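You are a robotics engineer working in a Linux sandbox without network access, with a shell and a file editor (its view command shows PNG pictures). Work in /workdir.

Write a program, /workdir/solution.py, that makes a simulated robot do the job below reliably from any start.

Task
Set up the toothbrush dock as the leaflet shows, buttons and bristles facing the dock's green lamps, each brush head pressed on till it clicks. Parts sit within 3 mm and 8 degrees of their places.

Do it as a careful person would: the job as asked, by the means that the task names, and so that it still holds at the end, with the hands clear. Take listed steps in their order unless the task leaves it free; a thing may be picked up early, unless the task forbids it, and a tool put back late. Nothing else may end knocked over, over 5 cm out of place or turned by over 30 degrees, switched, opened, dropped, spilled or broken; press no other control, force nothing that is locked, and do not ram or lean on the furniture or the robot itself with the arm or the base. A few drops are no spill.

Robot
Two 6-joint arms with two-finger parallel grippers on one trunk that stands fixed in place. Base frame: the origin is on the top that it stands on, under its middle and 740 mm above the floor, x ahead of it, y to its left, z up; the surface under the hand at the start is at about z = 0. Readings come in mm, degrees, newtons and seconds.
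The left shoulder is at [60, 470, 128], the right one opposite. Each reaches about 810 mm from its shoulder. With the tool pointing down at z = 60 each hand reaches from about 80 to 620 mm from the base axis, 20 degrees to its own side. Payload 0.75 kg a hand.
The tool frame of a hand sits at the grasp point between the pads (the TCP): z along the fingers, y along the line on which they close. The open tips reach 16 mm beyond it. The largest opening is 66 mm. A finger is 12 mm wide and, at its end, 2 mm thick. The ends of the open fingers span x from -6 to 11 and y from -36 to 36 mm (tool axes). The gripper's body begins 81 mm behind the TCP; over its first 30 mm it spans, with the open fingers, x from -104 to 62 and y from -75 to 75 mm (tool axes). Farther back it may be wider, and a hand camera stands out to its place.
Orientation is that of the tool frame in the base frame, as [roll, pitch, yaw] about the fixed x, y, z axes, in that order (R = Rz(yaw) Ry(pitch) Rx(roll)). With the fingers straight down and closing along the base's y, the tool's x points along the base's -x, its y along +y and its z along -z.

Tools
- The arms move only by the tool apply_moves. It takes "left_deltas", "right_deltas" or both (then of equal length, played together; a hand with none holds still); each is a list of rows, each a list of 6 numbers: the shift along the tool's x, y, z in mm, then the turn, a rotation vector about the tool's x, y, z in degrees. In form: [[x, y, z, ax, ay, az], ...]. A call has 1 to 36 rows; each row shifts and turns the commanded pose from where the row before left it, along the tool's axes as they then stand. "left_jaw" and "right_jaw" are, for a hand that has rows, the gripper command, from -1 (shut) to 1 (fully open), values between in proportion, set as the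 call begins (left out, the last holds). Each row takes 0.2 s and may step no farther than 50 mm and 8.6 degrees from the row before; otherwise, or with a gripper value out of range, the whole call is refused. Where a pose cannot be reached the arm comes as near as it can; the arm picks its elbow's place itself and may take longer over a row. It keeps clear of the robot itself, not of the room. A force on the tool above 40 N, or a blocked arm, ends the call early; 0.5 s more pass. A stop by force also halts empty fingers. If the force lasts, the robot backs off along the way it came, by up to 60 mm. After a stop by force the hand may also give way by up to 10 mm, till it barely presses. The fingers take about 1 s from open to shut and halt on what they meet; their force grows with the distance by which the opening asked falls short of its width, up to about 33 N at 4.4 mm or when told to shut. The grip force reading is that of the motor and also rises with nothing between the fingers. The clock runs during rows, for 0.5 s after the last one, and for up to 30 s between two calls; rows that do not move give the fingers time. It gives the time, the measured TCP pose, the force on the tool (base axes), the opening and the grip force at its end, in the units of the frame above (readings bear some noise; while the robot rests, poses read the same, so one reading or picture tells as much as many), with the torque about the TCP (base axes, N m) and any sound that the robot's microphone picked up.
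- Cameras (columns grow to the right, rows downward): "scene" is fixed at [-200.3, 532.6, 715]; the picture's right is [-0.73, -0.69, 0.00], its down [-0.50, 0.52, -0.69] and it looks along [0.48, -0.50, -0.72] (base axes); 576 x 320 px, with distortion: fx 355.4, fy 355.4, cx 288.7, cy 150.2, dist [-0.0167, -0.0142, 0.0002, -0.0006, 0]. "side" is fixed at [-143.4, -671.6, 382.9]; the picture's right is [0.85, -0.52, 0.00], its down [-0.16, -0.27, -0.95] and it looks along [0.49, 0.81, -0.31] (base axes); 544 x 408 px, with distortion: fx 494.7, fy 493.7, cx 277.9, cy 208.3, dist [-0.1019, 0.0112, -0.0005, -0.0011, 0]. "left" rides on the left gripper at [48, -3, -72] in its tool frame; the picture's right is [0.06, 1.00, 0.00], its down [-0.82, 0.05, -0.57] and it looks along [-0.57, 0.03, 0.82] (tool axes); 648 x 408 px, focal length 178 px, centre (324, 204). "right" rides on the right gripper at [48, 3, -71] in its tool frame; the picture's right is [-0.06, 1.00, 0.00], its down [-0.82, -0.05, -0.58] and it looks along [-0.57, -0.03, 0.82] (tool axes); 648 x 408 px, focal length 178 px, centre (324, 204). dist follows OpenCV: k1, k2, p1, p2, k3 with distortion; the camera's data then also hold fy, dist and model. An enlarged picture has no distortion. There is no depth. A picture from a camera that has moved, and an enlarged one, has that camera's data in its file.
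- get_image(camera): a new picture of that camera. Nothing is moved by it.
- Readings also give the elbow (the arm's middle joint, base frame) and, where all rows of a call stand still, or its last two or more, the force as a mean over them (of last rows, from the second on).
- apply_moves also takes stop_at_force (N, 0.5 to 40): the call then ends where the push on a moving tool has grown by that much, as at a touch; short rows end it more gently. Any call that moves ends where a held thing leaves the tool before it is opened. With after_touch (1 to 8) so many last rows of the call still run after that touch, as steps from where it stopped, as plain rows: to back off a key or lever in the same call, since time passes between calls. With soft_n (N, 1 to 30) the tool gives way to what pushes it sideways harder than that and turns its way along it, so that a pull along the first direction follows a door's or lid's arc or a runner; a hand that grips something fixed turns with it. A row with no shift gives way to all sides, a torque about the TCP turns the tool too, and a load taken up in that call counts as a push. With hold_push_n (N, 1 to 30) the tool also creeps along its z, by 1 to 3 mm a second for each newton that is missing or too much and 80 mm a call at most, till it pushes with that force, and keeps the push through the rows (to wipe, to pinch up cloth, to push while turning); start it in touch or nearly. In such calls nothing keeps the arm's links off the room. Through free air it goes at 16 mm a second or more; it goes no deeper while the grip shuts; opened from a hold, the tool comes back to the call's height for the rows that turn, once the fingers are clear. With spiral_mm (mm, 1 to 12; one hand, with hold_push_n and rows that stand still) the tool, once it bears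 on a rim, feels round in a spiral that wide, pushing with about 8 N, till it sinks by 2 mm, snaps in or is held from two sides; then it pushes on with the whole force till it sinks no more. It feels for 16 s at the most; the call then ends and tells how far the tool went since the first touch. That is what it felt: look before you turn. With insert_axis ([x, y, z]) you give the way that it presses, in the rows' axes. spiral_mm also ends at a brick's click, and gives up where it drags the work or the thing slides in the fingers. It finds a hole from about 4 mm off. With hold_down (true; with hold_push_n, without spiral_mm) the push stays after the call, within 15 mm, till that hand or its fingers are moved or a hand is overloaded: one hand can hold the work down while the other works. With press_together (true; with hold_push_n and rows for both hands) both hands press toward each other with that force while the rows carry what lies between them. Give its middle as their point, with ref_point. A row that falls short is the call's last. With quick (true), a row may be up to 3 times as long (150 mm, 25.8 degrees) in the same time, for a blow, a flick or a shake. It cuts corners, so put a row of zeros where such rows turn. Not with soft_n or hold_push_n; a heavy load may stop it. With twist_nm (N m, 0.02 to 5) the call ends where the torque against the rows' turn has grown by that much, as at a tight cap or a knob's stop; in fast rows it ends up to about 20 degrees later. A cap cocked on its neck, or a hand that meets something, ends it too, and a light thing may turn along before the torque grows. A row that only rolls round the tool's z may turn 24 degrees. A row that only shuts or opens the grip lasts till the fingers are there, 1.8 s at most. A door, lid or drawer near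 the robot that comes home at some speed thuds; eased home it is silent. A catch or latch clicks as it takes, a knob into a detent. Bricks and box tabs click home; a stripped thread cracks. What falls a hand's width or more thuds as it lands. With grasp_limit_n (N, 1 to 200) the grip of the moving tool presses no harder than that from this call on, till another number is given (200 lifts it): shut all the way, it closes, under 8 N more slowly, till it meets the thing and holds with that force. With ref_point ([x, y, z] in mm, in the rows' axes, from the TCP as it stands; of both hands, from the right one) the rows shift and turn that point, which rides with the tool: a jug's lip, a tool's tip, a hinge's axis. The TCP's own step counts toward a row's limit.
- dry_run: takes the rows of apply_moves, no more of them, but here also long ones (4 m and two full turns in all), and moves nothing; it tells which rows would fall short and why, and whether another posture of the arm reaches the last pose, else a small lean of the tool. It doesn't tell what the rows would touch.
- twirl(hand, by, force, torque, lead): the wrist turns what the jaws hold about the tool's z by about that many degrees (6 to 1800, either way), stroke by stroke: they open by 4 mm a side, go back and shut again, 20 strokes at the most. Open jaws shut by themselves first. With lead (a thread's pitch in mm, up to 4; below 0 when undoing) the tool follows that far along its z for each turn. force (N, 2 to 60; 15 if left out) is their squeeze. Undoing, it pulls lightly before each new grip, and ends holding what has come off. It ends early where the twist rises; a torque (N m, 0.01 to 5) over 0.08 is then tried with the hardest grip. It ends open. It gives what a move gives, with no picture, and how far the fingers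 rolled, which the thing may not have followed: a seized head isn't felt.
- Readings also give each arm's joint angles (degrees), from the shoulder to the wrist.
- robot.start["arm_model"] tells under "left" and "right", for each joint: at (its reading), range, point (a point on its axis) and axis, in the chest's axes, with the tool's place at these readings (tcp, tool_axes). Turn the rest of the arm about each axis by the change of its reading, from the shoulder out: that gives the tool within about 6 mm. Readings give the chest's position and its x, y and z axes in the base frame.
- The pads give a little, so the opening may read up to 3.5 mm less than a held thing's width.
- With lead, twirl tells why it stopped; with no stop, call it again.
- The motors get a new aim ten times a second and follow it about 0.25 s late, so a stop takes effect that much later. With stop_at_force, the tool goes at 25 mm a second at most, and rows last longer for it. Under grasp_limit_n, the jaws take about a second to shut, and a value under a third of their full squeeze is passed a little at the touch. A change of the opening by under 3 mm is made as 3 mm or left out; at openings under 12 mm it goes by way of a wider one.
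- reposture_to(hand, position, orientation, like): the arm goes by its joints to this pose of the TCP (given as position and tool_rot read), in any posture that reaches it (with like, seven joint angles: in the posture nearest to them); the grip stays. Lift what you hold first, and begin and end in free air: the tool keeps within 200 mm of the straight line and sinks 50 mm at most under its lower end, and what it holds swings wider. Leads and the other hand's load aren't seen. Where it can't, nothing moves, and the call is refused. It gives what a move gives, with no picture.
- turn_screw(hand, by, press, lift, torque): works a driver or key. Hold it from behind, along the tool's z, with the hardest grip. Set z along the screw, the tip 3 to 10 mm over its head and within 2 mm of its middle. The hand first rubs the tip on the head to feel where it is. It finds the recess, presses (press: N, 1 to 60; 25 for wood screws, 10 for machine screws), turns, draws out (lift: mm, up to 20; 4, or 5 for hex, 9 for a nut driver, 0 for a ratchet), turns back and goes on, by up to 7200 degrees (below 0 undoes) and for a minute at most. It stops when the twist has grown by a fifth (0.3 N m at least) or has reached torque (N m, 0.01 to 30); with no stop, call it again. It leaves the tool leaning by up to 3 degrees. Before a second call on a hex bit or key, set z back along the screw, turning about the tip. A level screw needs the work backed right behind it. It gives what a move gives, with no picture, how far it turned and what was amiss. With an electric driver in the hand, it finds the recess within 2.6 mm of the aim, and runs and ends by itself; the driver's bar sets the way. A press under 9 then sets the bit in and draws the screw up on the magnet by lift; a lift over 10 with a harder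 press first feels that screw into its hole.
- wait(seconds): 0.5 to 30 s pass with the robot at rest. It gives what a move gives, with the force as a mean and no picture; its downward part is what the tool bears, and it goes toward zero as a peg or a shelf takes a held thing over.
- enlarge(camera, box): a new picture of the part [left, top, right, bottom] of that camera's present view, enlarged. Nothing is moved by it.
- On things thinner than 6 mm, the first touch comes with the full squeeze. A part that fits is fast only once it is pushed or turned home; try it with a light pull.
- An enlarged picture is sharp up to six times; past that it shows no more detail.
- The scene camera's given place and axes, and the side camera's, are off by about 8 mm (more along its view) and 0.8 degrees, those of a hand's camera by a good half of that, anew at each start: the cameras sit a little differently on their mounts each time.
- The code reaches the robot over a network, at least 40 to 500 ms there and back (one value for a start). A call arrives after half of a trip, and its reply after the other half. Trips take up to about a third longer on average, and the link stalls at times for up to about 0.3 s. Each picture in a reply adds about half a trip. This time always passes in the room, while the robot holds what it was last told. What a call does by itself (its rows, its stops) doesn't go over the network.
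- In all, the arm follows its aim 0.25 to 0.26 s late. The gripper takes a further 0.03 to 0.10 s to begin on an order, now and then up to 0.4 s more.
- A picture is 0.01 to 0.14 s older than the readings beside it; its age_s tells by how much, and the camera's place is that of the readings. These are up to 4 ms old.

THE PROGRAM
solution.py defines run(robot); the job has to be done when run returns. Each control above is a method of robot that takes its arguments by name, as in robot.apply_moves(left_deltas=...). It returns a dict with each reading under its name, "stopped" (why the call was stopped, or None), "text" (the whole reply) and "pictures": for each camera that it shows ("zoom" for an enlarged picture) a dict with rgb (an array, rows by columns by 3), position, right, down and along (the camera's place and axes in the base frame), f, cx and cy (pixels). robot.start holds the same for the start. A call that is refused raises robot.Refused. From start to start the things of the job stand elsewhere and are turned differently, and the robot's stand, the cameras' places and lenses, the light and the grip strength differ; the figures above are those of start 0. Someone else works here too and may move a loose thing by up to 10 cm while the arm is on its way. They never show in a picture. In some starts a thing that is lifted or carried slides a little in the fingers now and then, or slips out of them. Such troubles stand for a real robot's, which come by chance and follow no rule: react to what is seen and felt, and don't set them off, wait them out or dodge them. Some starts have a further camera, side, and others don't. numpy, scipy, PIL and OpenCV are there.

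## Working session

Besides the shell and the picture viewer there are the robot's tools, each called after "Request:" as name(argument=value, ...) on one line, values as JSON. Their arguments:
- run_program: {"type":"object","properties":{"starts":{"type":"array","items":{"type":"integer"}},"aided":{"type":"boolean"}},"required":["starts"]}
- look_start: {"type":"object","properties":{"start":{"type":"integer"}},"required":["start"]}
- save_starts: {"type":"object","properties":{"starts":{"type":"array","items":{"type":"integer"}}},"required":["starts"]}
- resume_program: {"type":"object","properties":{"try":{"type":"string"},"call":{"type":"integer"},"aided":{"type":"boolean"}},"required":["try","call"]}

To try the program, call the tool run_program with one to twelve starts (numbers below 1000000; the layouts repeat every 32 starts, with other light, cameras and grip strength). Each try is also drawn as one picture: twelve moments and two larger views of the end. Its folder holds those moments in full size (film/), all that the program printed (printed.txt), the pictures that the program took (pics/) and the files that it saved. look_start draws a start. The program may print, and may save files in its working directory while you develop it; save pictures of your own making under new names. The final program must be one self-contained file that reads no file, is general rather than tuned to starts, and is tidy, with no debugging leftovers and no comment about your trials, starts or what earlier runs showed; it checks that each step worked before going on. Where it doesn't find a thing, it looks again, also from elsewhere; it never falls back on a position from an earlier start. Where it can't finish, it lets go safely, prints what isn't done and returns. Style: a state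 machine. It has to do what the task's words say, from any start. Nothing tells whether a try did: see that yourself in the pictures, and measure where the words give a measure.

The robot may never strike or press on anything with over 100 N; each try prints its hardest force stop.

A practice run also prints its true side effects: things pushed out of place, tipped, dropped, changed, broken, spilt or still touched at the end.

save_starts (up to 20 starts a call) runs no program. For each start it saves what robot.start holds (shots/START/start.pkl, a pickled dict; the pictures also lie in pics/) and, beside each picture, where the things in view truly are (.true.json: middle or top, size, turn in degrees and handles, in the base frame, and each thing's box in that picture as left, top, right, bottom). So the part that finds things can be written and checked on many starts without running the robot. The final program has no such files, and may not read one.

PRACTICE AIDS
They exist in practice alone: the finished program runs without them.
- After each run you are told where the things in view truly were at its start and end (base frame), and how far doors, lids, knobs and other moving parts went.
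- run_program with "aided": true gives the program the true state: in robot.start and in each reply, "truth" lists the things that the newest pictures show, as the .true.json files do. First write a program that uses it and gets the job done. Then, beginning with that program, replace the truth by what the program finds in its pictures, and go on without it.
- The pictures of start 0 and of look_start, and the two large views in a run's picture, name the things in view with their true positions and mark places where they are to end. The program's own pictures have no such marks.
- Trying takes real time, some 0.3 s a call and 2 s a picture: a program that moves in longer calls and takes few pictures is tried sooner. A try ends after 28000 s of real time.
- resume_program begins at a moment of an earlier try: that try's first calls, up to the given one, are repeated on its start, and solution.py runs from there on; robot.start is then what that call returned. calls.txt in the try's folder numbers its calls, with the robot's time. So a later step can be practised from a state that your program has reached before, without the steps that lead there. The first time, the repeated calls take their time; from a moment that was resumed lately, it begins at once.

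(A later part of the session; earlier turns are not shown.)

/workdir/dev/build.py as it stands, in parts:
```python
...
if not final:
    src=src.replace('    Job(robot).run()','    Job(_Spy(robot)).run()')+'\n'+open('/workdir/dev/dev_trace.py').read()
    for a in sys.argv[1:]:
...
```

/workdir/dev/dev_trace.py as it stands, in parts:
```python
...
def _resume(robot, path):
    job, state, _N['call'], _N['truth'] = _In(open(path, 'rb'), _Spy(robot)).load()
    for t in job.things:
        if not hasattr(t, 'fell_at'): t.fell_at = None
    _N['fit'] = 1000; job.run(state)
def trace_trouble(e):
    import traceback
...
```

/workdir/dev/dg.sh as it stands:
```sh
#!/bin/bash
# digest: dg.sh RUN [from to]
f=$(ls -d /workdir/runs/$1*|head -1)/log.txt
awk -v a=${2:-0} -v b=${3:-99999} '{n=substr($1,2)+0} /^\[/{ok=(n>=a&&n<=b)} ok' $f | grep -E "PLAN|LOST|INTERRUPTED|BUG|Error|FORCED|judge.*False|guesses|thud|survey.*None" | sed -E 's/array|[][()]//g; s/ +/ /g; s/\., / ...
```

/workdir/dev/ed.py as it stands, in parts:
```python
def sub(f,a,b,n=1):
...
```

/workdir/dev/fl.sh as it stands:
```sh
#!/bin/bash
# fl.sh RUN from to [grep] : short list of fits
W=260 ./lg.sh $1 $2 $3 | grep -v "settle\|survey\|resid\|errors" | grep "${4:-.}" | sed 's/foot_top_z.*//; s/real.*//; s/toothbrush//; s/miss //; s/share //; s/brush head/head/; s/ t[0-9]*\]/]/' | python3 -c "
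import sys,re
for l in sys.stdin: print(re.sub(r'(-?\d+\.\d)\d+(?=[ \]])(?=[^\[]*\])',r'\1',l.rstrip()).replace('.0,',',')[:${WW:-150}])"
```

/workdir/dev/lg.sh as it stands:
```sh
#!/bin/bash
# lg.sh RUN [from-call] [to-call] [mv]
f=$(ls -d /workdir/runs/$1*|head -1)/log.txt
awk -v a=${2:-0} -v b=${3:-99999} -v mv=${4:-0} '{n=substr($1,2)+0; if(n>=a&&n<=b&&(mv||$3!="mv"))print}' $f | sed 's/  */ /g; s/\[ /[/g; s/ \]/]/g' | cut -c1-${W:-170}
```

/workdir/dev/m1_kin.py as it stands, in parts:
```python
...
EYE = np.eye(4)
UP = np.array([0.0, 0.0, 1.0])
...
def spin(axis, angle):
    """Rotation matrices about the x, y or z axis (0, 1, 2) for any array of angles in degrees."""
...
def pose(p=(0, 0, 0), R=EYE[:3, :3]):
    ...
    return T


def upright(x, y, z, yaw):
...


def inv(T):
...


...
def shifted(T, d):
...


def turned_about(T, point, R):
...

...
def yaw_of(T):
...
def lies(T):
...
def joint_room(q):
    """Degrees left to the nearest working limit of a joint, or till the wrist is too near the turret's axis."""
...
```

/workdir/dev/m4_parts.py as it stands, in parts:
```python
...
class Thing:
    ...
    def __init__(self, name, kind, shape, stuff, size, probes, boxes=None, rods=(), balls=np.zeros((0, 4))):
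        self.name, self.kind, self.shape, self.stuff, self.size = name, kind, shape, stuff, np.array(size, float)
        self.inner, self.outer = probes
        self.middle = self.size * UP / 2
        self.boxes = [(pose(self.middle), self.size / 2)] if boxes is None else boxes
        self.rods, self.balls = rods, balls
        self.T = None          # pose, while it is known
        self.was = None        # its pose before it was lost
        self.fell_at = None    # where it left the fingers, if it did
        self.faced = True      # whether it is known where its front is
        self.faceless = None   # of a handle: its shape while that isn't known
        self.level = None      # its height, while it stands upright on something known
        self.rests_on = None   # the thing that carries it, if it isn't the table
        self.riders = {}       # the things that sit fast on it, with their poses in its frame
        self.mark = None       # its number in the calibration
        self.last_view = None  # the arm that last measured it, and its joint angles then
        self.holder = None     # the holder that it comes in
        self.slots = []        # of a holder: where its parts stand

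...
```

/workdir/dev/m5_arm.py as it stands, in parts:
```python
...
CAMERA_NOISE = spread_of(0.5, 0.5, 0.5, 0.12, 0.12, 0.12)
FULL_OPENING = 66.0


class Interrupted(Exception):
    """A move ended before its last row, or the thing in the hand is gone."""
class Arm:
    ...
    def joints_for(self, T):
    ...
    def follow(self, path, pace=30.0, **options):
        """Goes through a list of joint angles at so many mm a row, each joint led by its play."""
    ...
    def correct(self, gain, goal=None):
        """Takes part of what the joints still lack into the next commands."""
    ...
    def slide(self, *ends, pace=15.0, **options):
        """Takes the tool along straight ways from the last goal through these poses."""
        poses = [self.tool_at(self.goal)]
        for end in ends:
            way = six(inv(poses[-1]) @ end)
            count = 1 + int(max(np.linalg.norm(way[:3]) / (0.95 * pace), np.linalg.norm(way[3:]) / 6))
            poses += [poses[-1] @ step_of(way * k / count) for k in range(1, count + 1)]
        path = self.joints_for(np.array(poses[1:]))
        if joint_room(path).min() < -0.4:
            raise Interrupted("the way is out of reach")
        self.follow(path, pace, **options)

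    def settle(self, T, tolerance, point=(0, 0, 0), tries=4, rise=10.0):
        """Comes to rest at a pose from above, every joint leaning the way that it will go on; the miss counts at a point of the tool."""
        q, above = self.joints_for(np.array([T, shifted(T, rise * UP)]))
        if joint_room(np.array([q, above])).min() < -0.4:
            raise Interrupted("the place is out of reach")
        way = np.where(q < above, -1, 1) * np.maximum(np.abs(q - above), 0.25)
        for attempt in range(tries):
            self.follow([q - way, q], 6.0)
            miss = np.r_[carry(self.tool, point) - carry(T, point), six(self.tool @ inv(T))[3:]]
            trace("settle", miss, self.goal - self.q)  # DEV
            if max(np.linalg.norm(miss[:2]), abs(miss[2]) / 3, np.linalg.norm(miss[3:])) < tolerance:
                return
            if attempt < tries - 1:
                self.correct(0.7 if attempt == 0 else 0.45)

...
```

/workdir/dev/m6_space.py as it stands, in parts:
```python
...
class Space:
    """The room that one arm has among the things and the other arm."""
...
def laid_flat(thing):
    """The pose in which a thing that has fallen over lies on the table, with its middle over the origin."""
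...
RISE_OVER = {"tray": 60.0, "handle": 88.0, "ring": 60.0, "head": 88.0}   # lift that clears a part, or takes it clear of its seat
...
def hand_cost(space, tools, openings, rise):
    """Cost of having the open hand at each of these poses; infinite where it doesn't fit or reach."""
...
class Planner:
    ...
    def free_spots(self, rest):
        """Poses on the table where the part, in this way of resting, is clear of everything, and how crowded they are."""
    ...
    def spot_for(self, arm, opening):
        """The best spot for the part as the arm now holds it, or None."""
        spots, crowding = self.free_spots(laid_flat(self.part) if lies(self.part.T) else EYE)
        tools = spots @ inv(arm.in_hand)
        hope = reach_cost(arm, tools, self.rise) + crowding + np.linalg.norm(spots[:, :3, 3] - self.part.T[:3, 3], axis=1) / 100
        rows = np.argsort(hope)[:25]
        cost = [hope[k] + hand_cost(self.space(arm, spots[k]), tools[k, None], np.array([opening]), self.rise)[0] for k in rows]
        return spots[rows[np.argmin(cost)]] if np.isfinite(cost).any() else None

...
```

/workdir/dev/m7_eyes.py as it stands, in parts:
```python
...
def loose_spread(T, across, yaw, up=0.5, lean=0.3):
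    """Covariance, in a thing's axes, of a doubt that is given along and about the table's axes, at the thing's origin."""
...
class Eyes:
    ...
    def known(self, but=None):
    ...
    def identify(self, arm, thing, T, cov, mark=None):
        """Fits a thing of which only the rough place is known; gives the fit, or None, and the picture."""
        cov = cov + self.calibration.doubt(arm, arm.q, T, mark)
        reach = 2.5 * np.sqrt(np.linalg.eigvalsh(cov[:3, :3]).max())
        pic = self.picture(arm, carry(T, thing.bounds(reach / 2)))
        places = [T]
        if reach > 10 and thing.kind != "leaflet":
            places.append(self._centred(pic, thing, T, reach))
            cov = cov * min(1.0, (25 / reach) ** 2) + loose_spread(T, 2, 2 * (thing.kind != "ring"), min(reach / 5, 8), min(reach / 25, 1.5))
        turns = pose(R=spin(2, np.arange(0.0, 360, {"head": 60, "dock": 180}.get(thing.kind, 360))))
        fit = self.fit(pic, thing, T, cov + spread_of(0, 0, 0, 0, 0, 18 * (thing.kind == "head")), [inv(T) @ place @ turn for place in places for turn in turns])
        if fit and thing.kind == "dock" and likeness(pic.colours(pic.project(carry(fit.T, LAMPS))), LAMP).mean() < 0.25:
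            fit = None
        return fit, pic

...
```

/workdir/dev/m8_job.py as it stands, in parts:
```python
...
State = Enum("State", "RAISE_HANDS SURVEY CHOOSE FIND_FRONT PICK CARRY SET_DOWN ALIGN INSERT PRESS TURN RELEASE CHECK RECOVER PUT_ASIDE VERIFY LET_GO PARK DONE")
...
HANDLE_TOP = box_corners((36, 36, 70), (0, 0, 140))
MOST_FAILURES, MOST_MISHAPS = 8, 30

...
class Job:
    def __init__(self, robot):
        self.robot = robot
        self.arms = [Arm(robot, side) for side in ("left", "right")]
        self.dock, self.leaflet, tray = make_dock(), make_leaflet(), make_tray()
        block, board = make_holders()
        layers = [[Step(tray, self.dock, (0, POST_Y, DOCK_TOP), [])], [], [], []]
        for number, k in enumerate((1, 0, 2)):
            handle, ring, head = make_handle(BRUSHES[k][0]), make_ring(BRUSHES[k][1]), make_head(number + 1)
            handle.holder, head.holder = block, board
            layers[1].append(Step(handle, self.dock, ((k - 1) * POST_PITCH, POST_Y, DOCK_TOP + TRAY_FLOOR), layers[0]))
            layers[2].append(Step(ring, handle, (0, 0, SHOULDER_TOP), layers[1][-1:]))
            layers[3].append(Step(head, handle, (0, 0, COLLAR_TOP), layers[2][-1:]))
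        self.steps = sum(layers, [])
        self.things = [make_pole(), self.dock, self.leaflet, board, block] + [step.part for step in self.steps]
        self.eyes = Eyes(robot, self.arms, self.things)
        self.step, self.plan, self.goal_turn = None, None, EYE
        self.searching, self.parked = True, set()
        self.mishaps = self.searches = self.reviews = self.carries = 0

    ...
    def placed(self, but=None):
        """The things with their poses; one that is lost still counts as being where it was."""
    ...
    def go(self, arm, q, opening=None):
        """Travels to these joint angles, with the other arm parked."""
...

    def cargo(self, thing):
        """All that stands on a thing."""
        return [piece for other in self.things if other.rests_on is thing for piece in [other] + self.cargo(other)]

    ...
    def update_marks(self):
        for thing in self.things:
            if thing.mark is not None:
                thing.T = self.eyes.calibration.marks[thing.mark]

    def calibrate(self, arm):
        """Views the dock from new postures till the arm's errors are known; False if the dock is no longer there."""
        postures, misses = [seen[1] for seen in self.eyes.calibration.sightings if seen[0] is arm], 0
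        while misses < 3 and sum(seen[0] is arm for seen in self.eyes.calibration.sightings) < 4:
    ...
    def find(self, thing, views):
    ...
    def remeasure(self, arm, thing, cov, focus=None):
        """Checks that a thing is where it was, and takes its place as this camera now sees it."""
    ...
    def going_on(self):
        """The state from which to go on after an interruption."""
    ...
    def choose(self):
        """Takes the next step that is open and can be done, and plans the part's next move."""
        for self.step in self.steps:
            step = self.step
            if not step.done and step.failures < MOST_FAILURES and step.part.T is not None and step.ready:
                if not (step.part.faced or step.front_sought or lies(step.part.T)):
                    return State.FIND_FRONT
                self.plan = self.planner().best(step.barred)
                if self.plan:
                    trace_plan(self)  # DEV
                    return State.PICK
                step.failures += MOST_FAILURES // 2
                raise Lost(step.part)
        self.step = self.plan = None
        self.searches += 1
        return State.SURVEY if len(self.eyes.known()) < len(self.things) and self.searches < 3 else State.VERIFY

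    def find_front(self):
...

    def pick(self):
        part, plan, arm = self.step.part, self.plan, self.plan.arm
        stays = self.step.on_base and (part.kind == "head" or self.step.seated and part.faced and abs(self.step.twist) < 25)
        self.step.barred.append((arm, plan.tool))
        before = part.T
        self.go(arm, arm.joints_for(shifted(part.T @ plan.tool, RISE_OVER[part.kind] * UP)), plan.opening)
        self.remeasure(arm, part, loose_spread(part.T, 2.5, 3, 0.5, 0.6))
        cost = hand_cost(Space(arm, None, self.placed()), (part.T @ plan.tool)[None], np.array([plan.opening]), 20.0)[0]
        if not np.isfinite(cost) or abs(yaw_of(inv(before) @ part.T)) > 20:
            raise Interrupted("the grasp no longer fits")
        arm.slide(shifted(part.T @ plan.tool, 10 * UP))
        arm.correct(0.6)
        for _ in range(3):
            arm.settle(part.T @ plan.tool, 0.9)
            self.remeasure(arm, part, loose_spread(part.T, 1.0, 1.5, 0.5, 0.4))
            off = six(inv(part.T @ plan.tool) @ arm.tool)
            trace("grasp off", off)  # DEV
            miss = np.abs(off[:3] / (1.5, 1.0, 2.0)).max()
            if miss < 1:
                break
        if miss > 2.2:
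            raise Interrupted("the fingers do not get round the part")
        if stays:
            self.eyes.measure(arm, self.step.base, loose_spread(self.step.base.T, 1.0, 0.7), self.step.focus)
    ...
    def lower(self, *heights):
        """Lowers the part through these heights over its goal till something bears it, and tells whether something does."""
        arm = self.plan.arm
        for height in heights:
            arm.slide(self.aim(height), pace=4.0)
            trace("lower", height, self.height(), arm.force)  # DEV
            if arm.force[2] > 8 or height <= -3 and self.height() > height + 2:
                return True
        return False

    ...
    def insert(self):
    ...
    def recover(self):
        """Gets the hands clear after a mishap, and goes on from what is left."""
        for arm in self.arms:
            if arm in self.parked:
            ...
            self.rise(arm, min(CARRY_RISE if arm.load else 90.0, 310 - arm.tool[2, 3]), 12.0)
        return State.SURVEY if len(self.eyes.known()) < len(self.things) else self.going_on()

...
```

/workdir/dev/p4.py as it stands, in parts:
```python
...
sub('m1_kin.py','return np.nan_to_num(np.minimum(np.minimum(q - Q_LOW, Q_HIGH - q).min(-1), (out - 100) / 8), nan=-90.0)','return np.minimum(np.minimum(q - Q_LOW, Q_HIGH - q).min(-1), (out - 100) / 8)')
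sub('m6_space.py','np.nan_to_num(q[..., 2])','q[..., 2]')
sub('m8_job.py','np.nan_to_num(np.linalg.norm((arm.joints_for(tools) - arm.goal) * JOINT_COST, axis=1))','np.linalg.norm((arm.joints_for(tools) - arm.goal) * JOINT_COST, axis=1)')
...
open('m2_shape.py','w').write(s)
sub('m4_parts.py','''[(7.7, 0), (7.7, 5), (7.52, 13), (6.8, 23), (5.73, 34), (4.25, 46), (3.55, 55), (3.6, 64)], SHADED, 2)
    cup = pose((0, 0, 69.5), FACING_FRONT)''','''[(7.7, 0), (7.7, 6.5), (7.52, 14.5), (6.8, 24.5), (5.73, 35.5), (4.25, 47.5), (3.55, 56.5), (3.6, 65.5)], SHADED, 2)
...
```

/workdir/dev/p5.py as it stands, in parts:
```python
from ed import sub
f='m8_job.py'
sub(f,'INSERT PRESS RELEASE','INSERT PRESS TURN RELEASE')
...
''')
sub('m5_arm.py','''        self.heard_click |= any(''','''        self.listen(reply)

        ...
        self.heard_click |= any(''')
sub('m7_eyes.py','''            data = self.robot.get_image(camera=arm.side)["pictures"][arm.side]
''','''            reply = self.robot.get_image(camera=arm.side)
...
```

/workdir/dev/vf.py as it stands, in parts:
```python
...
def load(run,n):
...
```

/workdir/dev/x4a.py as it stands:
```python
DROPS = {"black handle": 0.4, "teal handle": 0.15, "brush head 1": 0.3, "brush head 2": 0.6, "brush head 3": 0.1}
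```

```bash
cd /workdir/dev && cat > /tmp/e6.py <<'EOF'
from ed import sub
sub('m5_arm.py','''        if joint_room(path).min() < -0.4:
            raise Interrupted("the way is out of reach")
        self.follow(path, pace, **options)
''','''        self.check_reach(path)
        self.follow(path, pace, **options)

    def check_reach(self, path):
        """Refuses a way through nearby poses on which a joint would pass its limit or have to swing round."""
        if joint_room(path).min() < -0.4 or np.abs(np.diff(np.vstack([self.goal, path]), axis=0)).max() > 45:
            raise Interrupted("the way is out of reach")
''')
sub('m5_arm.py','''        q, above = self.joints_for(np.array([T, shifted(T, rise * UP)]))
        if joint_room(np.array([q, above])).min() < -0.4:
            raise Interrupted("the place is out of reach")
''','''        above, q = path = self.joints_for(np.array([shifted(T, rise * UP), T]))
        self.check_reach(path)
''')
sub('m5_arm.py','''            if max(np.linalg.norm(miss[:2]), abs(miss[2]) / 3, np.linalg.norm(miss[3:])) < tolerance:
''','''            if max(np.linalg.norm(miss[:2]), abs(miss[2]) / 3, np.linalg.norm(miss[3:])) < tolerance or self.force[2] > TOUCH + 3:
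''')
sub('m5_arm.py','''FULL_OPENING = 66.0
''','''FULL_OPENING = 66.0
TOUCH = 8.0   # newtons upward that are more than the joints' friction shows
''')
sub('m8_job.py','arm.force[2] > 8 or','arm.force[2] > TOUCH or')
sub('m8_job.py','''        before = part.T
        self.go(arm, arm.joints_for(shifted(part.T @ plan.tool, RISE_OVER[part.kind] * UP)), plan.opening)
        self.remeasure(arm, part, loose_spread(part.T, 2.5, 3, 0.5, 0.6))
        cost = hand_cost(Space(arm, None, self.placed()), (part.T @ plan.tool)[None], np.array([plan.opening]), 20.0)[0]
        if not np.isfinite(cost) or abs(yaw_of(inv(before) @ part.T)) > 20:
            raise Interrupted("the grasp no longer fits")
        arm.slide(shifted(part.T @ plan.tool, 10 * UP))
        arm.correct(0.6)
        for _ in range(3):
            arm.settle(part.T @ plan.tool, 0.9)
            self.remeasure(arm, part, loose_spread(part.T, 1.0, 1.5, 0.5, 0.4))
''','''        self.go(arm, arm.joints_for(shifted(part.T @ plan.tool, RISE_OVER[part.kind] * UP)), plan.opening)
        turn = self.see_part(loose_spread(part.T, 2.5, 3, 0.5, 0.6), 20)
        cost = hand_cost(Space(arm, None, self.placed()), (part.T @ plan.tool)[None], np.array([plan.opening]), 20.0)[0]
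        if not np.isfinite(cost) or turn > 20 and not lies(part.T):
            raise Interrupted("the grasp no longer fits")
        arm.slide(*shifted(part.T @ plan.tool, np.outer((RISE_OVER[part.kind] - 8, 10), UP)))
        arm.correct(0.6)
        for _ in range(3):
            arm.settle(part.T @ plan.tool, 0.9)
            self.see_part(loose_spread(part.T, 1.0, 1.5, 0.5, 0.4), 6)
''')
sub('m8_job.py','''    def pick(self):
''','''    def see_part(self, cov, most_turn):
        """Measures the part that is to be picked, and tells by how much it is spun; the grasp follows only a slight spin."""
        part, before = self.step.part, self.step.part.T
        self.remeasure(self.plan.arm, part, cov)
        turn = yaw_of(inv(before) @ part.T)
        if lies(part.T) or abs(turn) > most_turn and part.kind != "tray":
            self.plan.tool = upright(0, 0, 0, -turn) @ self.plan.tool
        return abs(turn)

    def pick(self):
''')
sub('m6_space.py','''        """The best spot for the part as the arm now holds it, or None."""
        spots, crowding = self.free_spots(laid_flat(self.part) if lies(self.part.T) else EYE)
''','''        """The best spot for the part as the arm now holds it, upright if that can be done, or None."""
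        spot = self._spot_for(arm, opening, EYE)
        return self._spot_for(arm, opening, laid_flat(self.part)) if spot is None and lies(self.part.T) else spot

    def _spot_for(self, arm, opening, rest):
        spots, crowding = self.free_spots(rest)
''')
sub('m7_eyes.py','''        turns = pose(R=spin(2, np.arange(0.0, 360, {"head": 60''','''        if lies(T):
            places.append(places[-1] @ turned_about(EYE, thing.inner.mean(0), spin(1, 180.0)))
        turns = pose(R=spin(2, np.arange(0.0, 360, {"head": 60''')
sub('m4_parts.py','''        self.fell_at = None ''','''        self.misses = 0        # searches in a row that did not find it
        self.fell_at = None ''')
sub('m8_job.py','''            for thing in self.things:
                if thing.T is None:
                    self.find(thing, views)
            if len(self.eyes.known()) == len(self.things):
                break
        self.searching = False
''','''            for thing in self.sought(MOST_SEARCHES):
                self.find(thing, views)
            if not self.sought(MOST_SEARCHES):
                break
        for thing in self.things:
            thing.misses = thing.misses + 1 if thing.T is None else 0
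        self.searching = False
''')
sub('m8_job.py','''        self.searches += 1
        return State.SURVEY if len(self.eyes.known()) < len(self.things) and self.searches < 3 else State.VERIFY
''','''        return State.SURVEY if self.sought(MOST_SEARCHES) else State.VERIFY
''')
sub('m8_job.py','''State.SURVEY if len(self.eyes.known()) < len(self.things) else self.going_on()''','''State.SURVEY if self.sought(1) else self.going_on()''')
sub('m8_job.py','self.mishaps = self.searches = ','self.mishaps = ')
sub('m8_job.py','MOST_FAILURES, MOST_MISHAPS = 8, 30','MOST_FAILURES, MOST_MISHAPS, MOST_SEARCHES = 8, 40, 3')
sub('m8_job.py','''    def cargo(self, thing):
''','''    def sought(self, patience):
        """The things that aren't found, but for those that so many searches have missed."""
        return [thing for thing in self.things if thing.T is None and thing.misses < patience]

    def cargo(self, thing):
''')
sub('dev_trace.py','''t.fell_at = None
''','''t.fell_at = None
        if not hasattr(t, 'misses'): t.misses = 0
''')
EOF
PYTHONPATH=. python3 /tmp/e6.py; echo 'DROPS = {"drip tray": 0.9, "green ring": 0.3, "yellow ring": 0.7, "orange ring": 0.9, "brush head 1": 0.1, "brush head 3": 0.8}' > x4a.py; python3 build.py x4a.py x4.py
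```

```text
2425 lines
```

Request:
run_program(starts=[10,11,12,14], aided=true)

```text
start 10: the program ran to its end; ended at 1677 s after 1036 calls; force stops 1, the hardest at 51 N; side effects: none; picture: runs/028_start10/film.png
truly, at the start (base frame, mm): toothbrush dock middle [127.0, -212.0, 21.0], turned -83.0 degrees; drip tray middle [358.0, 85.0, 8.0], turned -121.0 degrees; pink toothbrush handle middle [411.0, 252.0, 93.0], turned -88.0 degrees; yellow name ring middle [217.0, -175.0, 5.0], turned -28.0 degrees; black toothbrush handle middle [439.0, 379.0, 93.0], turned -124.0 degrees; green name ring middle [216.0, -244.0, 5.0], turned -14.0 degrees; teal toothbrush handle middle [425.0, 316.0, 93.0], turned -94.0 degrees; orange name ring middle [296.0, -163.0, 5.0], turned 91.0 degrees; brush head middle [386.0, -69.0, 50.0], turned -87.0 degrees; brush head middle [389.0, -124.0, 50.0], turned -87.0 degrees; brush head middle [391.0, -179.0, 50.0], turned -87.0 degrees; peg board middle [391.0, -123.0, 14.0], turned -87.0 degrees; leaflet middle [593.0, -34.0, 133.0], turned -93.0 degrees; handle block middle [425.0, 316.0, 12.0], turned -102.0 degrees
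truly, at the end (base frame, mm): toothbrush dock middle [127.0, -212.0, 21.0], turned -83.0 degrees; drip tray middle [133.0, -210.0, 32.0], turned 97.0 degrees; pink toothbrush handle middle [125.0, -151.0, 116.0], turned -81.0 degrees; yellow name ring middle [117.0, -186.0, 33.0], turned -127.0 degrees; black toothbrush handle middle [133.0, -211.0, 116.0], turned -82.0 degrees; green name ring middle [133.0, -211.0, 173.0], turned -30.0 degrees; teal toothbrush handle middle [140.0, -271.0, 116.0], turned -82.0 degrees; orange name ring middle [140.0, -271.0, 173.0], turned -68.0 degrees; brush head middle [138.0, -271.0, 215.0], turned -83.0 degrees; brush head middle [385.0, -128.0, 50.0], turned -88.0 degrees; brush head middle [131.0, -211.0, 215.0], turned -82.0 degrees; handle block middle [422.0, 316.0, 12.0], turned -104.0 degrees
Not in place: yellow ring, brush head 2

start 11: the program ran to its end; ended at 647 s after 300 calls; force stops 0; side effects: none; picture: runs/028_start11/film.png
truly, at the start (base frame, mm): toothbrush dock middle [354.0, 120.0, 21.0], turned 102.0 degrees; drip tray middle [226.0, 398.0, 8.0], turned -158.0 degrees; pink toothbrush handle middle [421.0, 346.0, 93.0], turned -91.0 degrees; yellow name ring middle [242.0, 46.0, 5.0], turned -36.0 degrees; black toothbrush handle middle [453.0, 472.0, 93.0], turned -127.0 degrees; green name ring middle [407.0, -262.0, 5.0], turned -85.0 degrees; teal toothbrush handle middle [437.0, 409.0, 93.0], turned -97.0 degrees; orange name ring middle [230.0, -96.0, 5.0], turned 0.0 degrees; brush head middle [373.0, -51.0, 50.0], turned -107.0 degrees; brush head middle [356.0, -104.0, 50.0], turned -107.0 degrees; brush head middle [340.0, -156.0, 50.0], turned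 -107.0 degrees; peg board middle [358.0, -104.0, 14.0], turned -107.0 degrees; handle block middle [437.0, 409.0, 12.0], turned -105.0 degrees; leaflet middle [592.0, 57.0, 133.0], turned -82.0 degrees
truly, at the end (base frame, mm): toothbrush dock middle [354.0, 120.0, 21.0], turned 102.0 degrees; drip tray middle [353.0, 264.0, 24.0], turned -71.0 degrees; pink toothbrush handle middle [421.0, 346.0, 93.0], turned -91.0 degrees; yellow name ring middle [242.0, 46.0, 5.0], turned -36.0 degrees; black toothbrush handle middle [453.0, 472.0, 93.0], turned -127.0 degrees; green name ring middle [407.0, -262.0, 5.0], turned -85.0 degrees; teal toothbrush handle middle [437.0, 409.0, 93.0], turned -97.0 degrees; orange name ring middle [230.0, -96.0, 5.0], turned 0.0 degrees; brush head middle [373.0, -51.0, 50.0], turned -107.0 degrees; brush head middle [356.0, -104.0, 50.0], turned -107.0 degrees; brush head middle [340.0, -156.0, 50.0], turned -107.0 degrees; handle block middle [437.0, 409.0, 12.0], turned -105.0 degrees
Not in place: drip tray, black handle, pink handle, teal handle, green ring, yellow ring, orange ring, brush head 1, brush head 2, brush head 3

start 12: the program ran to its end; ended at 455 s after 254 calls; force stops 0; side effects: none; picture: runs/028_start12/film.png
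truly, at the start (base frame, mm): toothbrush dock middle [139.0, -116.0, 21.0], turned -95.0 degrees; drip tray middle [74.0, 175.0, 8.0], turned 169.0 degrees; pink toothbrush handle middle [375.0, 89.0, 93.0], turned -68.0 degrees; yellow name ring middle [412.0, -16.0, 5.0], turned -175.0 degrees; black toothbrush handle middle [357.0, 218.0, 93.0], turned -104.0 degrees; green name ring middle [279.0, 89.0, 5.0], turned 65.0 degrees; teal toothbrush handle middle [366.0, 153.0, 93.0], turned -74.0 degrees; orange name ring middle [136.0, -275.0, 5.0], turned -174.0 degrees; brush head middle [242.0, -109.0, 50.0], turned -95.0 degrees; brush head middle [237.0, -164.0, 50.0], turned -95.0 degrees; brush head middle [231.0, -218.0, 50.0], turned -95.0 degrees; handle block middle [366.0, 153.0, 12.0], turned -82.0 degrees; peg board middle [239.0, -164.0, 14.0], turned -95.0 degrees; leaflet middle [547.0, 44.0, 133.0], turned -91.0 degrees
truly, at the end (base frame, mm): toothbrush dock middle [139.0, -116.0, 21.0], turned -95.0 degrees; drip tray middle [223.0, -121.0, 26.0], turned -99.0 degrees; pink toothbrush handle middle [375.0, 89.0, 93.0], turned -68.0 degrees; yellow name ring middle [412.0, -16.0, 5.0], turned -175.0 degrees; black toothbrush handle middle [357.0, 218.0, 93.0], turned -104.0 degrees; green name ring middle [279.0, 89.0, 5.0], turned 65.0 degrees; teal toothbrush handle middle [366.0, 153.0, 93.0], turned -74.0 degrees; orange name ring middle [136.0, -275.0, 5.0], turned -174.0 degrees; brush head middle [253.0, -110.0, 50.0], turned -98.0 degrees; brush head middle [245.0, -164.0, 50.0], turned -99.0 degrees; brush head middle [235.0, -218.0, 50.0], turned -99.0 degrees; peg board middle [246.0, -164.0, 14.0], turned -99.0 degrees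; handle block middle [366.0, 153.0, 12.0], turned -82.0 degrees
Not in place: drip tray, black handle, pink handle, teal handle, green ring, yellow ring, orange ring, brush head 1, brush head 2, brush head 3

start 14: the program ran to its end; ended at 715 s after 464 calls; force stops 0; side effects: none; picture: runs/028_start14/film.png
truly, at the start (base frame, mm): toothbrush dock middle [173.0, 139.0, 21.0], turned 128.0 degrees; drip tray middle [226.0, 358.0, 8.0], turned -68.0 degrees; pink toothbrush handle middle [360.0, 290.0, 93.0], turned -100.0 degrees; yellow name ring middle [415.0, 125.0, 5.0], turned 113.0 degrees; black toothbrush handle middle [413.0, 409.0, 93.0], turned -136.0 degrees; green name ring middle [365.0, 50.0, 5.0], turned -96.0 degrees; teal toothbrush handle middle [386.0, 350.0, 93.0], turned -106.0 degrees; orange name ring middle [360.0, 2.0, 5.0], turned -59.0 degrees; brush head middle [249.0, -94.0, 50.0], turned -86.0 degrees; brush head middle [253.0, -149.0, 50.0], turned -86.0 degrees; brush head middle [257.0, -204.0, 50.0], turned -86.0 degrees; handle block middle [386.0, 350.0, 12.0], turned -114.0 degrees; peg board middle [255.0, -149.0, 14.0], turned -86.0 degrees; leaflet middle [590.0, 138.0, 133.0], turned -85.0 degrees
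truly, at the end (base frame, mm): toothbrush dock middle [173.0, 139.0, 21.0], turned 128.0 degrees; drip tray middle [169.0, 136.0, 32.0], turned 128.0 degrees; pink toothbrush handle middle [206.0, 89.0, 116.0], turned 128.0 degrees; yellow name ring middle [207.0, 89.0, 173.0], turned -52.0 degrees; black toothbrush handle middle [169.0, 135.0, 116.0], turned 128.0 degrees; green name ring middle [169.0, 136.0, 173.0], turned -65.0 degrees; teal toothbrush handle middle [132.0, 183.0, 116.0], turned 127.0 degrees; orange name ring middle [143.0, 151.0, 33.0], turned 129.0 degrees; brush head middle [249.0, -94.0, 50.0], turned -86.0 degrees; brush head middle [253.0, -149.0, 50.0], turned -86.0 degrees; brush head middle [257.0, -204.0, 50.0], turned -86.0 degrees; handle block middle [383.0, 352.0, 12.0], turned -114.0 degrees; peg board middle [255.0, -149.0, 14.0], turned -86.0 degrees
Not in place: orange ring, brush head 1, brush head 2, brush head 3
```

```bash
cd /workdir/dev && for s in 10 11 12 14; do echo == $s; W=130 ./dg.sh 028_start$s 75 | grep -v "guesses" | head -34; done
```

```text
== 10
78 t155 PLAN drip tray right cost 13.3 lean 10 q 61. 55. 43. 2. 73. 5. spot None
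99 t187 FORCED DROP drip tray 155.17 -169.54 89.06
101 t192 INTERRUPTED the fingers are empty
119 t217 PLAN drip tray right cost 31.0 lean 1 q 56. 7. 126. 1. 48. 143. spot 240. -385. 0. -0. -0. -150.
123 t225 INTERRUPTED stopped in row 4 right hand: the force on the tool passed its limit at 51 N the readings are from after the s
124 t228 PLAN drip tray right cost 31.0 lean 2 q 63. 17. 110. 3. 54. -30. spot 310. -350. 0. -0. -0. -120.
137 t248 INTERRUPTED the fingers do not get round the part
138 t251 PLAN drip tray right cost 33.9 lean 16 q 59. 7. 124. 17. 35. 137. spot 345. -350. 0. -0. -0. -150.
159 t283 PLAN drip tray right cost 14.7 lean 20 q 21. -4. 142. 10. 22. -13. spot None
208 t353 PLAN black handle left cost 13.9 lean 0 q -13. 8. 99. -2. 71. 55. spot 240. 35. 0. 0. 0. 180.
230 t388 PLAN black handle right cost 2.8 lean 10 q 68. 30. 68. 6. 73. 160. spot None
272 t450 PLAN pink handle left cost 15.5 lean 0 q -31. 12. 94. -1. 72. -70. spot 240. 0. 0. 0. 0. 180.
297 t486 PLAN pink handle right cost 4.5 lean 10 q 65. 25. 76. 10. 72. 134. spot None
332 t536 PLAN teal handle left cost 13.5 lean 0 q -22. 9. 98. -2. 71. -14. spot 240. 0. 0. -0. -0. -120.
355 t571 PLAN teal handle right cost 2.8 lean 0 q 68. 30. 66. 2. 83. 140. spot None
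397 t626 PLAN green ring right cost 2.5 lean 10 q 54. 7. 127. 3. 56. 6. spot None
407 t643 FORCED DROP green ring 218.27 -167.46 174.24
408 t645 mv r 3 219. -169. 194. err 0.09 -0.25 0.04 -0.26 -0.28 0.14 cmd 0.17 -0.99 -0.33 0.04 0.08 0.28 q 59. -8. 106. 6. 75. 45.
408 t645 TEXT heard: thud | stops so far: 1,the hardest at 51 N
409 t648 INTERRUPTED the fingers are empty
427 t673 PLAN green ring right cost 2.4 lean 10 q 69. 22. 102. -10. 56. 98. spot None
468 t720 PLAN yellow ring right cost 2.7 lean 10 q 64. 15. 114. -3. 60. -20. spot None
477 t737 FORCED DROP yellow ring 149.11 -189.15 255.35
478 t739 mv r 3 152. -186. 272. err 0.04 -0.51 -0.09 -0.11 0.25 0.1 cmd 0.14 0.24 0.3 0.16 -0.14 0.26 q 68. -7. 90. 7. 103. 36. F 
478 t739 TEXT heard: thud | stops so far: 1,the hardest at 51 N
479 t742 INTERRUPTED the fingers are empty
539 t863 survey yellow ring None
539 t863 PLAN orange ring right cost 1.7 lean 0 q 52. 17. 109. 2. 53. -55. spot None
547 t877 LOST orange ring
608 t1007 survey yellow ring None
608 t1007 PLAN orange ring right cost 1.7 lean 0 q 57. 31. 85. 2. 63. 20. spot None
617 t1026 FORCED DROP orange ring 143.29 -259.5 231.15
618 t1028 mv r 3 145. -262. 247. err -0.41 0.03 -0.2 -0.02 0.36 -0.3 cmd -0.23 -0.77 0.19 0.21 -0.05 -0.06 q 66. -26. 111. 3. 93. 
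618 t1028 TEXT heard: thud | stops so far: 1,the hardest at 51 N
== 11
79 t171 PLAN drip tray left cost 11.5 lean 0 q -25. -18. 153. 1. 41. -48. spot None
89 t189 FORCED DROP drip tray 334.48 154.02 80.08
91 t193 INTERRUPTED the fingers are empty
167 t362 survey drip tray None
237 t518 survey drip tray None
299 t641 survey drip tray None
== 12
77 t139 PLAN drip tray left cost 36.6 lean 20 q -71. 11. 122. -18. 61. -49. spot 345. -105. 0. -0. -0. -90.
100 t175 PLAN drip tray right cost 14.0 lean 10 q 54. 35. 80. -6. 76. -35. spot None
115 t202 FORCED DROP drip tray 178.99 -118.09 101.39
117 t206 INTERRUPTED the fingers are empty
165 t296 survey drip tray None
207 t367 survey drip tray None
253 t452 survey drip tray None
== 14
78 t140 PLAN drip tray left cost 12.0 lean 0 q -34. -13. 149. 2. 45. -147. spot None
89 t166 FORCED DROP drip tray 185.62 165.62 78.89
91 t170 INTERRUPTED the fingers are empty
139 t275 PLAN drip tray left cost 15.3 lean 1 q -59. 7. 121. 1. 53. -62. spot None
148 t288 INTERRUPTED the part can't be placed as it is held
158 t302 PLAN drip tray left cost 12.9 lean 0 q -47. -11. 147. 1. 45. -168. spot None
187 t345 PLAN black handle left cost 3.0 lean 10 q -6. -1. 111. -7. 64. 51. spot None
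217 t389 PLAN pink handle left cost 2.8 lean 0 q -31. 2. 107. 1. 71. -62. spot None
224 t400 INTERRUPTED stopped in row 8 left hand: the held thing left the tool; the commanded pose is now the measured one
244 t430 PLAN pink handle left cost 4.5 lean 0 q -31. 2. 108. 1. 71. 21. spot None
271 t463 PLAN teal handle left cost 4.6 lean 10 q -24. -4. 115. 8. 62. -41. spot None
299 t500 PLAN green ring left cost 2.4 lean 0 q -54. 41. 69. 1. 71. 4. spot None
308 t514 FORCED DROP green ring 260.82 24.18 175.54
309 t516 mv l 3 263. 26. 192. err 0.08 -1. 0.23 0.04 -0.07 0.17 cmd -0.02 -1.72 0.58 -0.24 -0.43 0. q -65. 19. 72. 1. 79. -58. F 0
309 t516 TEXT heard: thud
310 t519 INTERRUPTED the fingers are empty
328 t545 PLAN green ring left cost 2.4 lean 0 q -62. 39. 72. 1. 70. -4. spot None
358 t580 PLAN yellow ring left cost 1.7 lean 0 q -45. 36. 77. 2. 67. -6. spot None
368 t598 FORCED DROP yellow ring 233.42 57.96 238.32
369 t600 mv l 3 234. 64. 253. err 0.21 -0.68 -0.34 -0.69 -0.49 0.26 cmd 0.1 0.09 0.03 -0.39 -0.09 0.1 q -67. 10. 73. 1. 87. -135. 
369 t600 TEXT heard: thud
370 t602 INTERRUPTED the fingers are empty
388 t628 PLAN yellow ring left cost 1.7 lean 0 q -63. 39. 73. 1. 69. -5. spot None
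416 t660 PLAN orange ring left cost 2.4 lean 10 q -54. 50. 53. -9. 80. -83. spot None
427 t681 INTERRUPTED a pose was out of reach
428 t682 INTERRUPTED a pose was out of reach
429 t683 INTERRUPTED a pose was out of reach
430 t684 INTERRUPTED a pose was out of reach
431 t684 INTERRUPTED a pose was out of reach
432 t685 INTERRUPTED a pose was out of reach
433 t686 INTERRUPTED a pose was out of reach
434 t686 INTERRUPTED a pose was out of reach
435 t687 INTERRUPTED a pose was out of reach
436 t688 INTERRUPTED a pose was out of reach
```

```bash
cd /workdir/dev && grep -E "^\[(42[3-9])" /workdir/runs/028_start14/log.txt | grep -v STATE | cut -c1-330 | head -12; W=130 ./dg.sh 028_start14 436 | uniq -f2 -c | head
```

```text
[423 t670]  fit 141 orange ring l share 0.98 n 104 miss 0.28 sur 0.4 f 850 moved [-0.05  0.04  0.27  0.12 -0.1   0.  ] true [360.0, 2.0, 5.0] -59 tilt=0 foot_top_z=[0.0, 9.0]
[423 t670] grasp off [ 0.18 -0.43  0.39 -0.07  0.09  0.14]
[424 t672]    mv l 5 [363.   3.  17.] err [-0.04 -0.3   0.24  0.29 -0.03 -0.04] cmd [ 0.14 -0.26  0.64  0.09 -0.6   0.11] q [-54.  50.  52.  -9.  80. -83.] F [ 1. -0.  5.] w 22.0  
[424 t672] grip 22.0 23.0
[425 t674]    mv l 8 [362.   6.  66.] err [-0.02 -1.25  0.06 -0.23 -0.54  0.  ] cmd [-0.12 -2.   -0.32  0.05 -0.16 -0.16] q [-54.  49.  45.  -8.  90. -85.] F [ 1.  0. -2.] w 21.8  
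[426 t674]  fit 142 orange ring l share 0.99 n 79 miss 0.47 sur 0.9 f 773 moved [ 0.46  0.34 -0.5   0.28 -0.47  0.01] true [359.0, 6.0, 54.0] -36 tilt=2 foot_top_z=[49.0, 59.0]
[426 t674]  fit 143 orange ring l share 1.00 n 80 miss 0.48 sur 0.3 f 773 moved [ 0.49  0.37 -0.64  0.35 -0.61  0.01] true [359.0, 6.0, 54.0] -36 tilt=2 foot_top_z=[49.0, 59.0]
[427 t681]    mv l 33 [166. 166. 256.] err [-1.71 -2.27  2.87 -0.21 -1.64  8.47] cmd [-1.81 -3.02  3.25  0.07 -2.02  8.63] q [-77.  -8.  95.  10.  92.  88.] F [ 1. -3.  1.] w 21.8  left hand out of reach, approached as far as the arm can: row 31 (row 31: the arm would meet the robot's body; short by 4.0 mm and 4.0 degrees)
[427 t681] TEXT left hand out of reach, approached as far as the arm can: row 31 (row 31: the arm would meet the robot's body; short by 4.0 mm and 4.0 degrees)
[427 t681] INTERRUPTED a pose was out of reach
[428 t682]    mv l 6 [166. 166. 256.] err [ -0.02   1.66 -12.19   0.2   10.38   1.72] cmd [ -0.12   2.41 -12.57   0.48  10.76   1.88] q [-77.  -8.  95.  10.  92.  88.] F [ 1. -2.  2.] w 21.8  left hand out of reach, approached as far as the arm can: row 1 (row 1: the arm would meet the robot's body; short by 8.0 mm and 1.0 degre
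[428 t682] TEXT left hand out of reach, approached as far as the arm can: row 1 (row 1: the arm would meet the robot's body; short by 8.0 mm and 1.0 degrees)
     26 436 t688 INTERRUPTED a pose was out of reach
      1 462 t709 mv l 5 165. 167. 258. err 0.09 0.07 -0.08 -0.21 0.09 0.07 cmd 0.09 0.07 -0.08 -0.21 0.09 0.07 q -77. -9. 95. 11. 92. 88. 
      1 462 t709 TEXT heard: thud
      1 463 t709 INTERRUPTED a pose was out of reach
```

```bash
cd /workdir/dev && cat > vv.py <<'EOF'
# vv.py RUN CALL x y z [half]: crops of the survey views round a point
import sys,glob,pickle,cv2,numpy as np
sys.path.insert(0,'/workdir/dev')
run,n=sys.argv[1:3]; P=np.array([float(v) for v in sys.argv[3:6]]); h=int(sys.argv[6]) if len(sys.argv)>6 else 50
d=glob.glob(f'/workdir/runs/{run}*')[0]; out=[]
for k in n.split(','):
  for v in pickle.load(open(f'{d}/views/{k}.pkl','rb')):
    im=cv2.imdecode(v['png'],1); c=np.linalg.inv(v['camera'])@np.r_[P,1]; uv=v['centre']+v['f']*c[:2]/c[2]
    if c[2]<0 or not (0<uv[0]<648 and 0<uv[1]<408): continue
    M=np.array([[1,0,h-uv[0]],[0,1,h-uv[1]]])*(150/h); out.append(cv2.warpAffine(im,M,(300,300),flags=cv2.INTER_CUBIC)[...,::-1])
while len(out)%4: out.append(0*out[0])
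cv2.imwrite('/tmp/a.png',np.vstack([np.hstack(out[k:k+4]) for k in range(0,len(out),4)]))
EOF
ls /workdir/runs/028_start1[012]/views; grep -h "tray.*true" /workdir/runs/028_start11/log.txt /workdir/runs/028_start12/log.txt | sed 's/.*true//' | uniq | tail -8
```

```text
/workdir/runs/028_start10/views:
117.pkl
425.pkl
495.pkl
509.pkl
531.pkl
562.pkl
582.pkl
604.pkl
635.pkl
651.pkl
673.pkl
735.pkl
841.pkl
870.pkl
919.pkl

/workdir/runs/028_start11/views:
106.pkl
132.pkl
154.pkl
180.pkl
206.pkl
228.pkl
250.pkl
272.pkl
294.pkl

/workdir/runs/028_start12/views:
133.pkl
151.pkl
165.pkl
179.pkl
193.pkl
207.pkl
221.pkl
239.pkl
253.pkl
 [224.0, 397.0, 68.0] -156 tilt=16 foot_top_z=[36.0, 100.0]
 [353.0, 264.0, 24.0] -71 tilt=11 foot_top_z=[0.0, 49.0]
 [74.0, 175.0, 8.0] 169 tilt=0 foot_top_z=[0.0, 16.0]
 [74.0, 178.0, 64.0] 168 tilt=1 foot_top_z=[55.0, 73.0]
 [337.0, -100.0, 57.0] -90 tilt=1 foot_top_z=[48.0, 66.0]
 [339.0, -105.0, 8.0] -90 tilt=0 foot_top_z=[0.0, 16.0]
 [336.0, -109.0, 61.0] -90 tilt=2 foot_top_z=[51.0, 72.0]
 [223.0, -121.0, 26.0] -99 tilt=131 foot_top_z=[0.0, 53.0]
```

```bash
cd /workdir/dev && python3 vv.py 028_start10 495,509,531 117 -186 33 40; W=200 ./dg.sh 028_start10 480 540; WW=175 ./fl.sh 028_start10 480 540 | head -20
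```

```text
495 t763 guesses yellow ring 
495 t763 guesses yellow ring 
509 t790 guesses yellow ring 0.35,115,-189,24,0,0,0.
513 t801 guesses yellow ring 0.38,114,-188,24,0,0,0.
531 t840 guesses yellow ring 0.28,112,-189,24,0,0,0.
535 t851 guesses yellow ring 0.41,114,-188,24,0,0,0.
539 t863 survey yellow ring None
539 t863 PLAN orange ring right cost 1.7 lean 0 q 52. 17. 109. 2. 53. -55. spot None
[480] TEXT stops so far: 1, the hardest at 51 N
[481] TEXT stops so far: 1, the hardest at 51 N
[481] STATE SURVEY yellow ring
[482] TEXT stops so far: 1, the hardest at 51 N
[483] TEXT stops so far: 1, the hardest at 51 N
[485] TEXT stops so far: 1, the hardest at 51 N
[487] TEXT stops so far: 1, the hardest at 51 N
[489] TEXT stops so far: 1, the hardest at 51 N
[490] TEXT stops so far: 1, the hardest at 51 N
[492] TEXT stops so far: 1, the hardest at 51 N
[494] TEXT stops so far: 1, the hardest at 51 N
[495] guesses yellow ring []
[495] guesses yellow ring []
[496] TEXT stops so far: 1, the hardest at 51 N
[497] TEXT stops so far: 1, the hardest at 51 N
[499] TEXT stops so far: 1, the hardest at 51 N
[501] TEXT stops so far: 1, the hardest at 51 N
[503] TEXT stops so far: 1, the hardest at 51 N
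[504] TEXT stops so far: 1, the hardest at 51 N
[506] TEXT stops so far: 1, the hardest at 51 N
```

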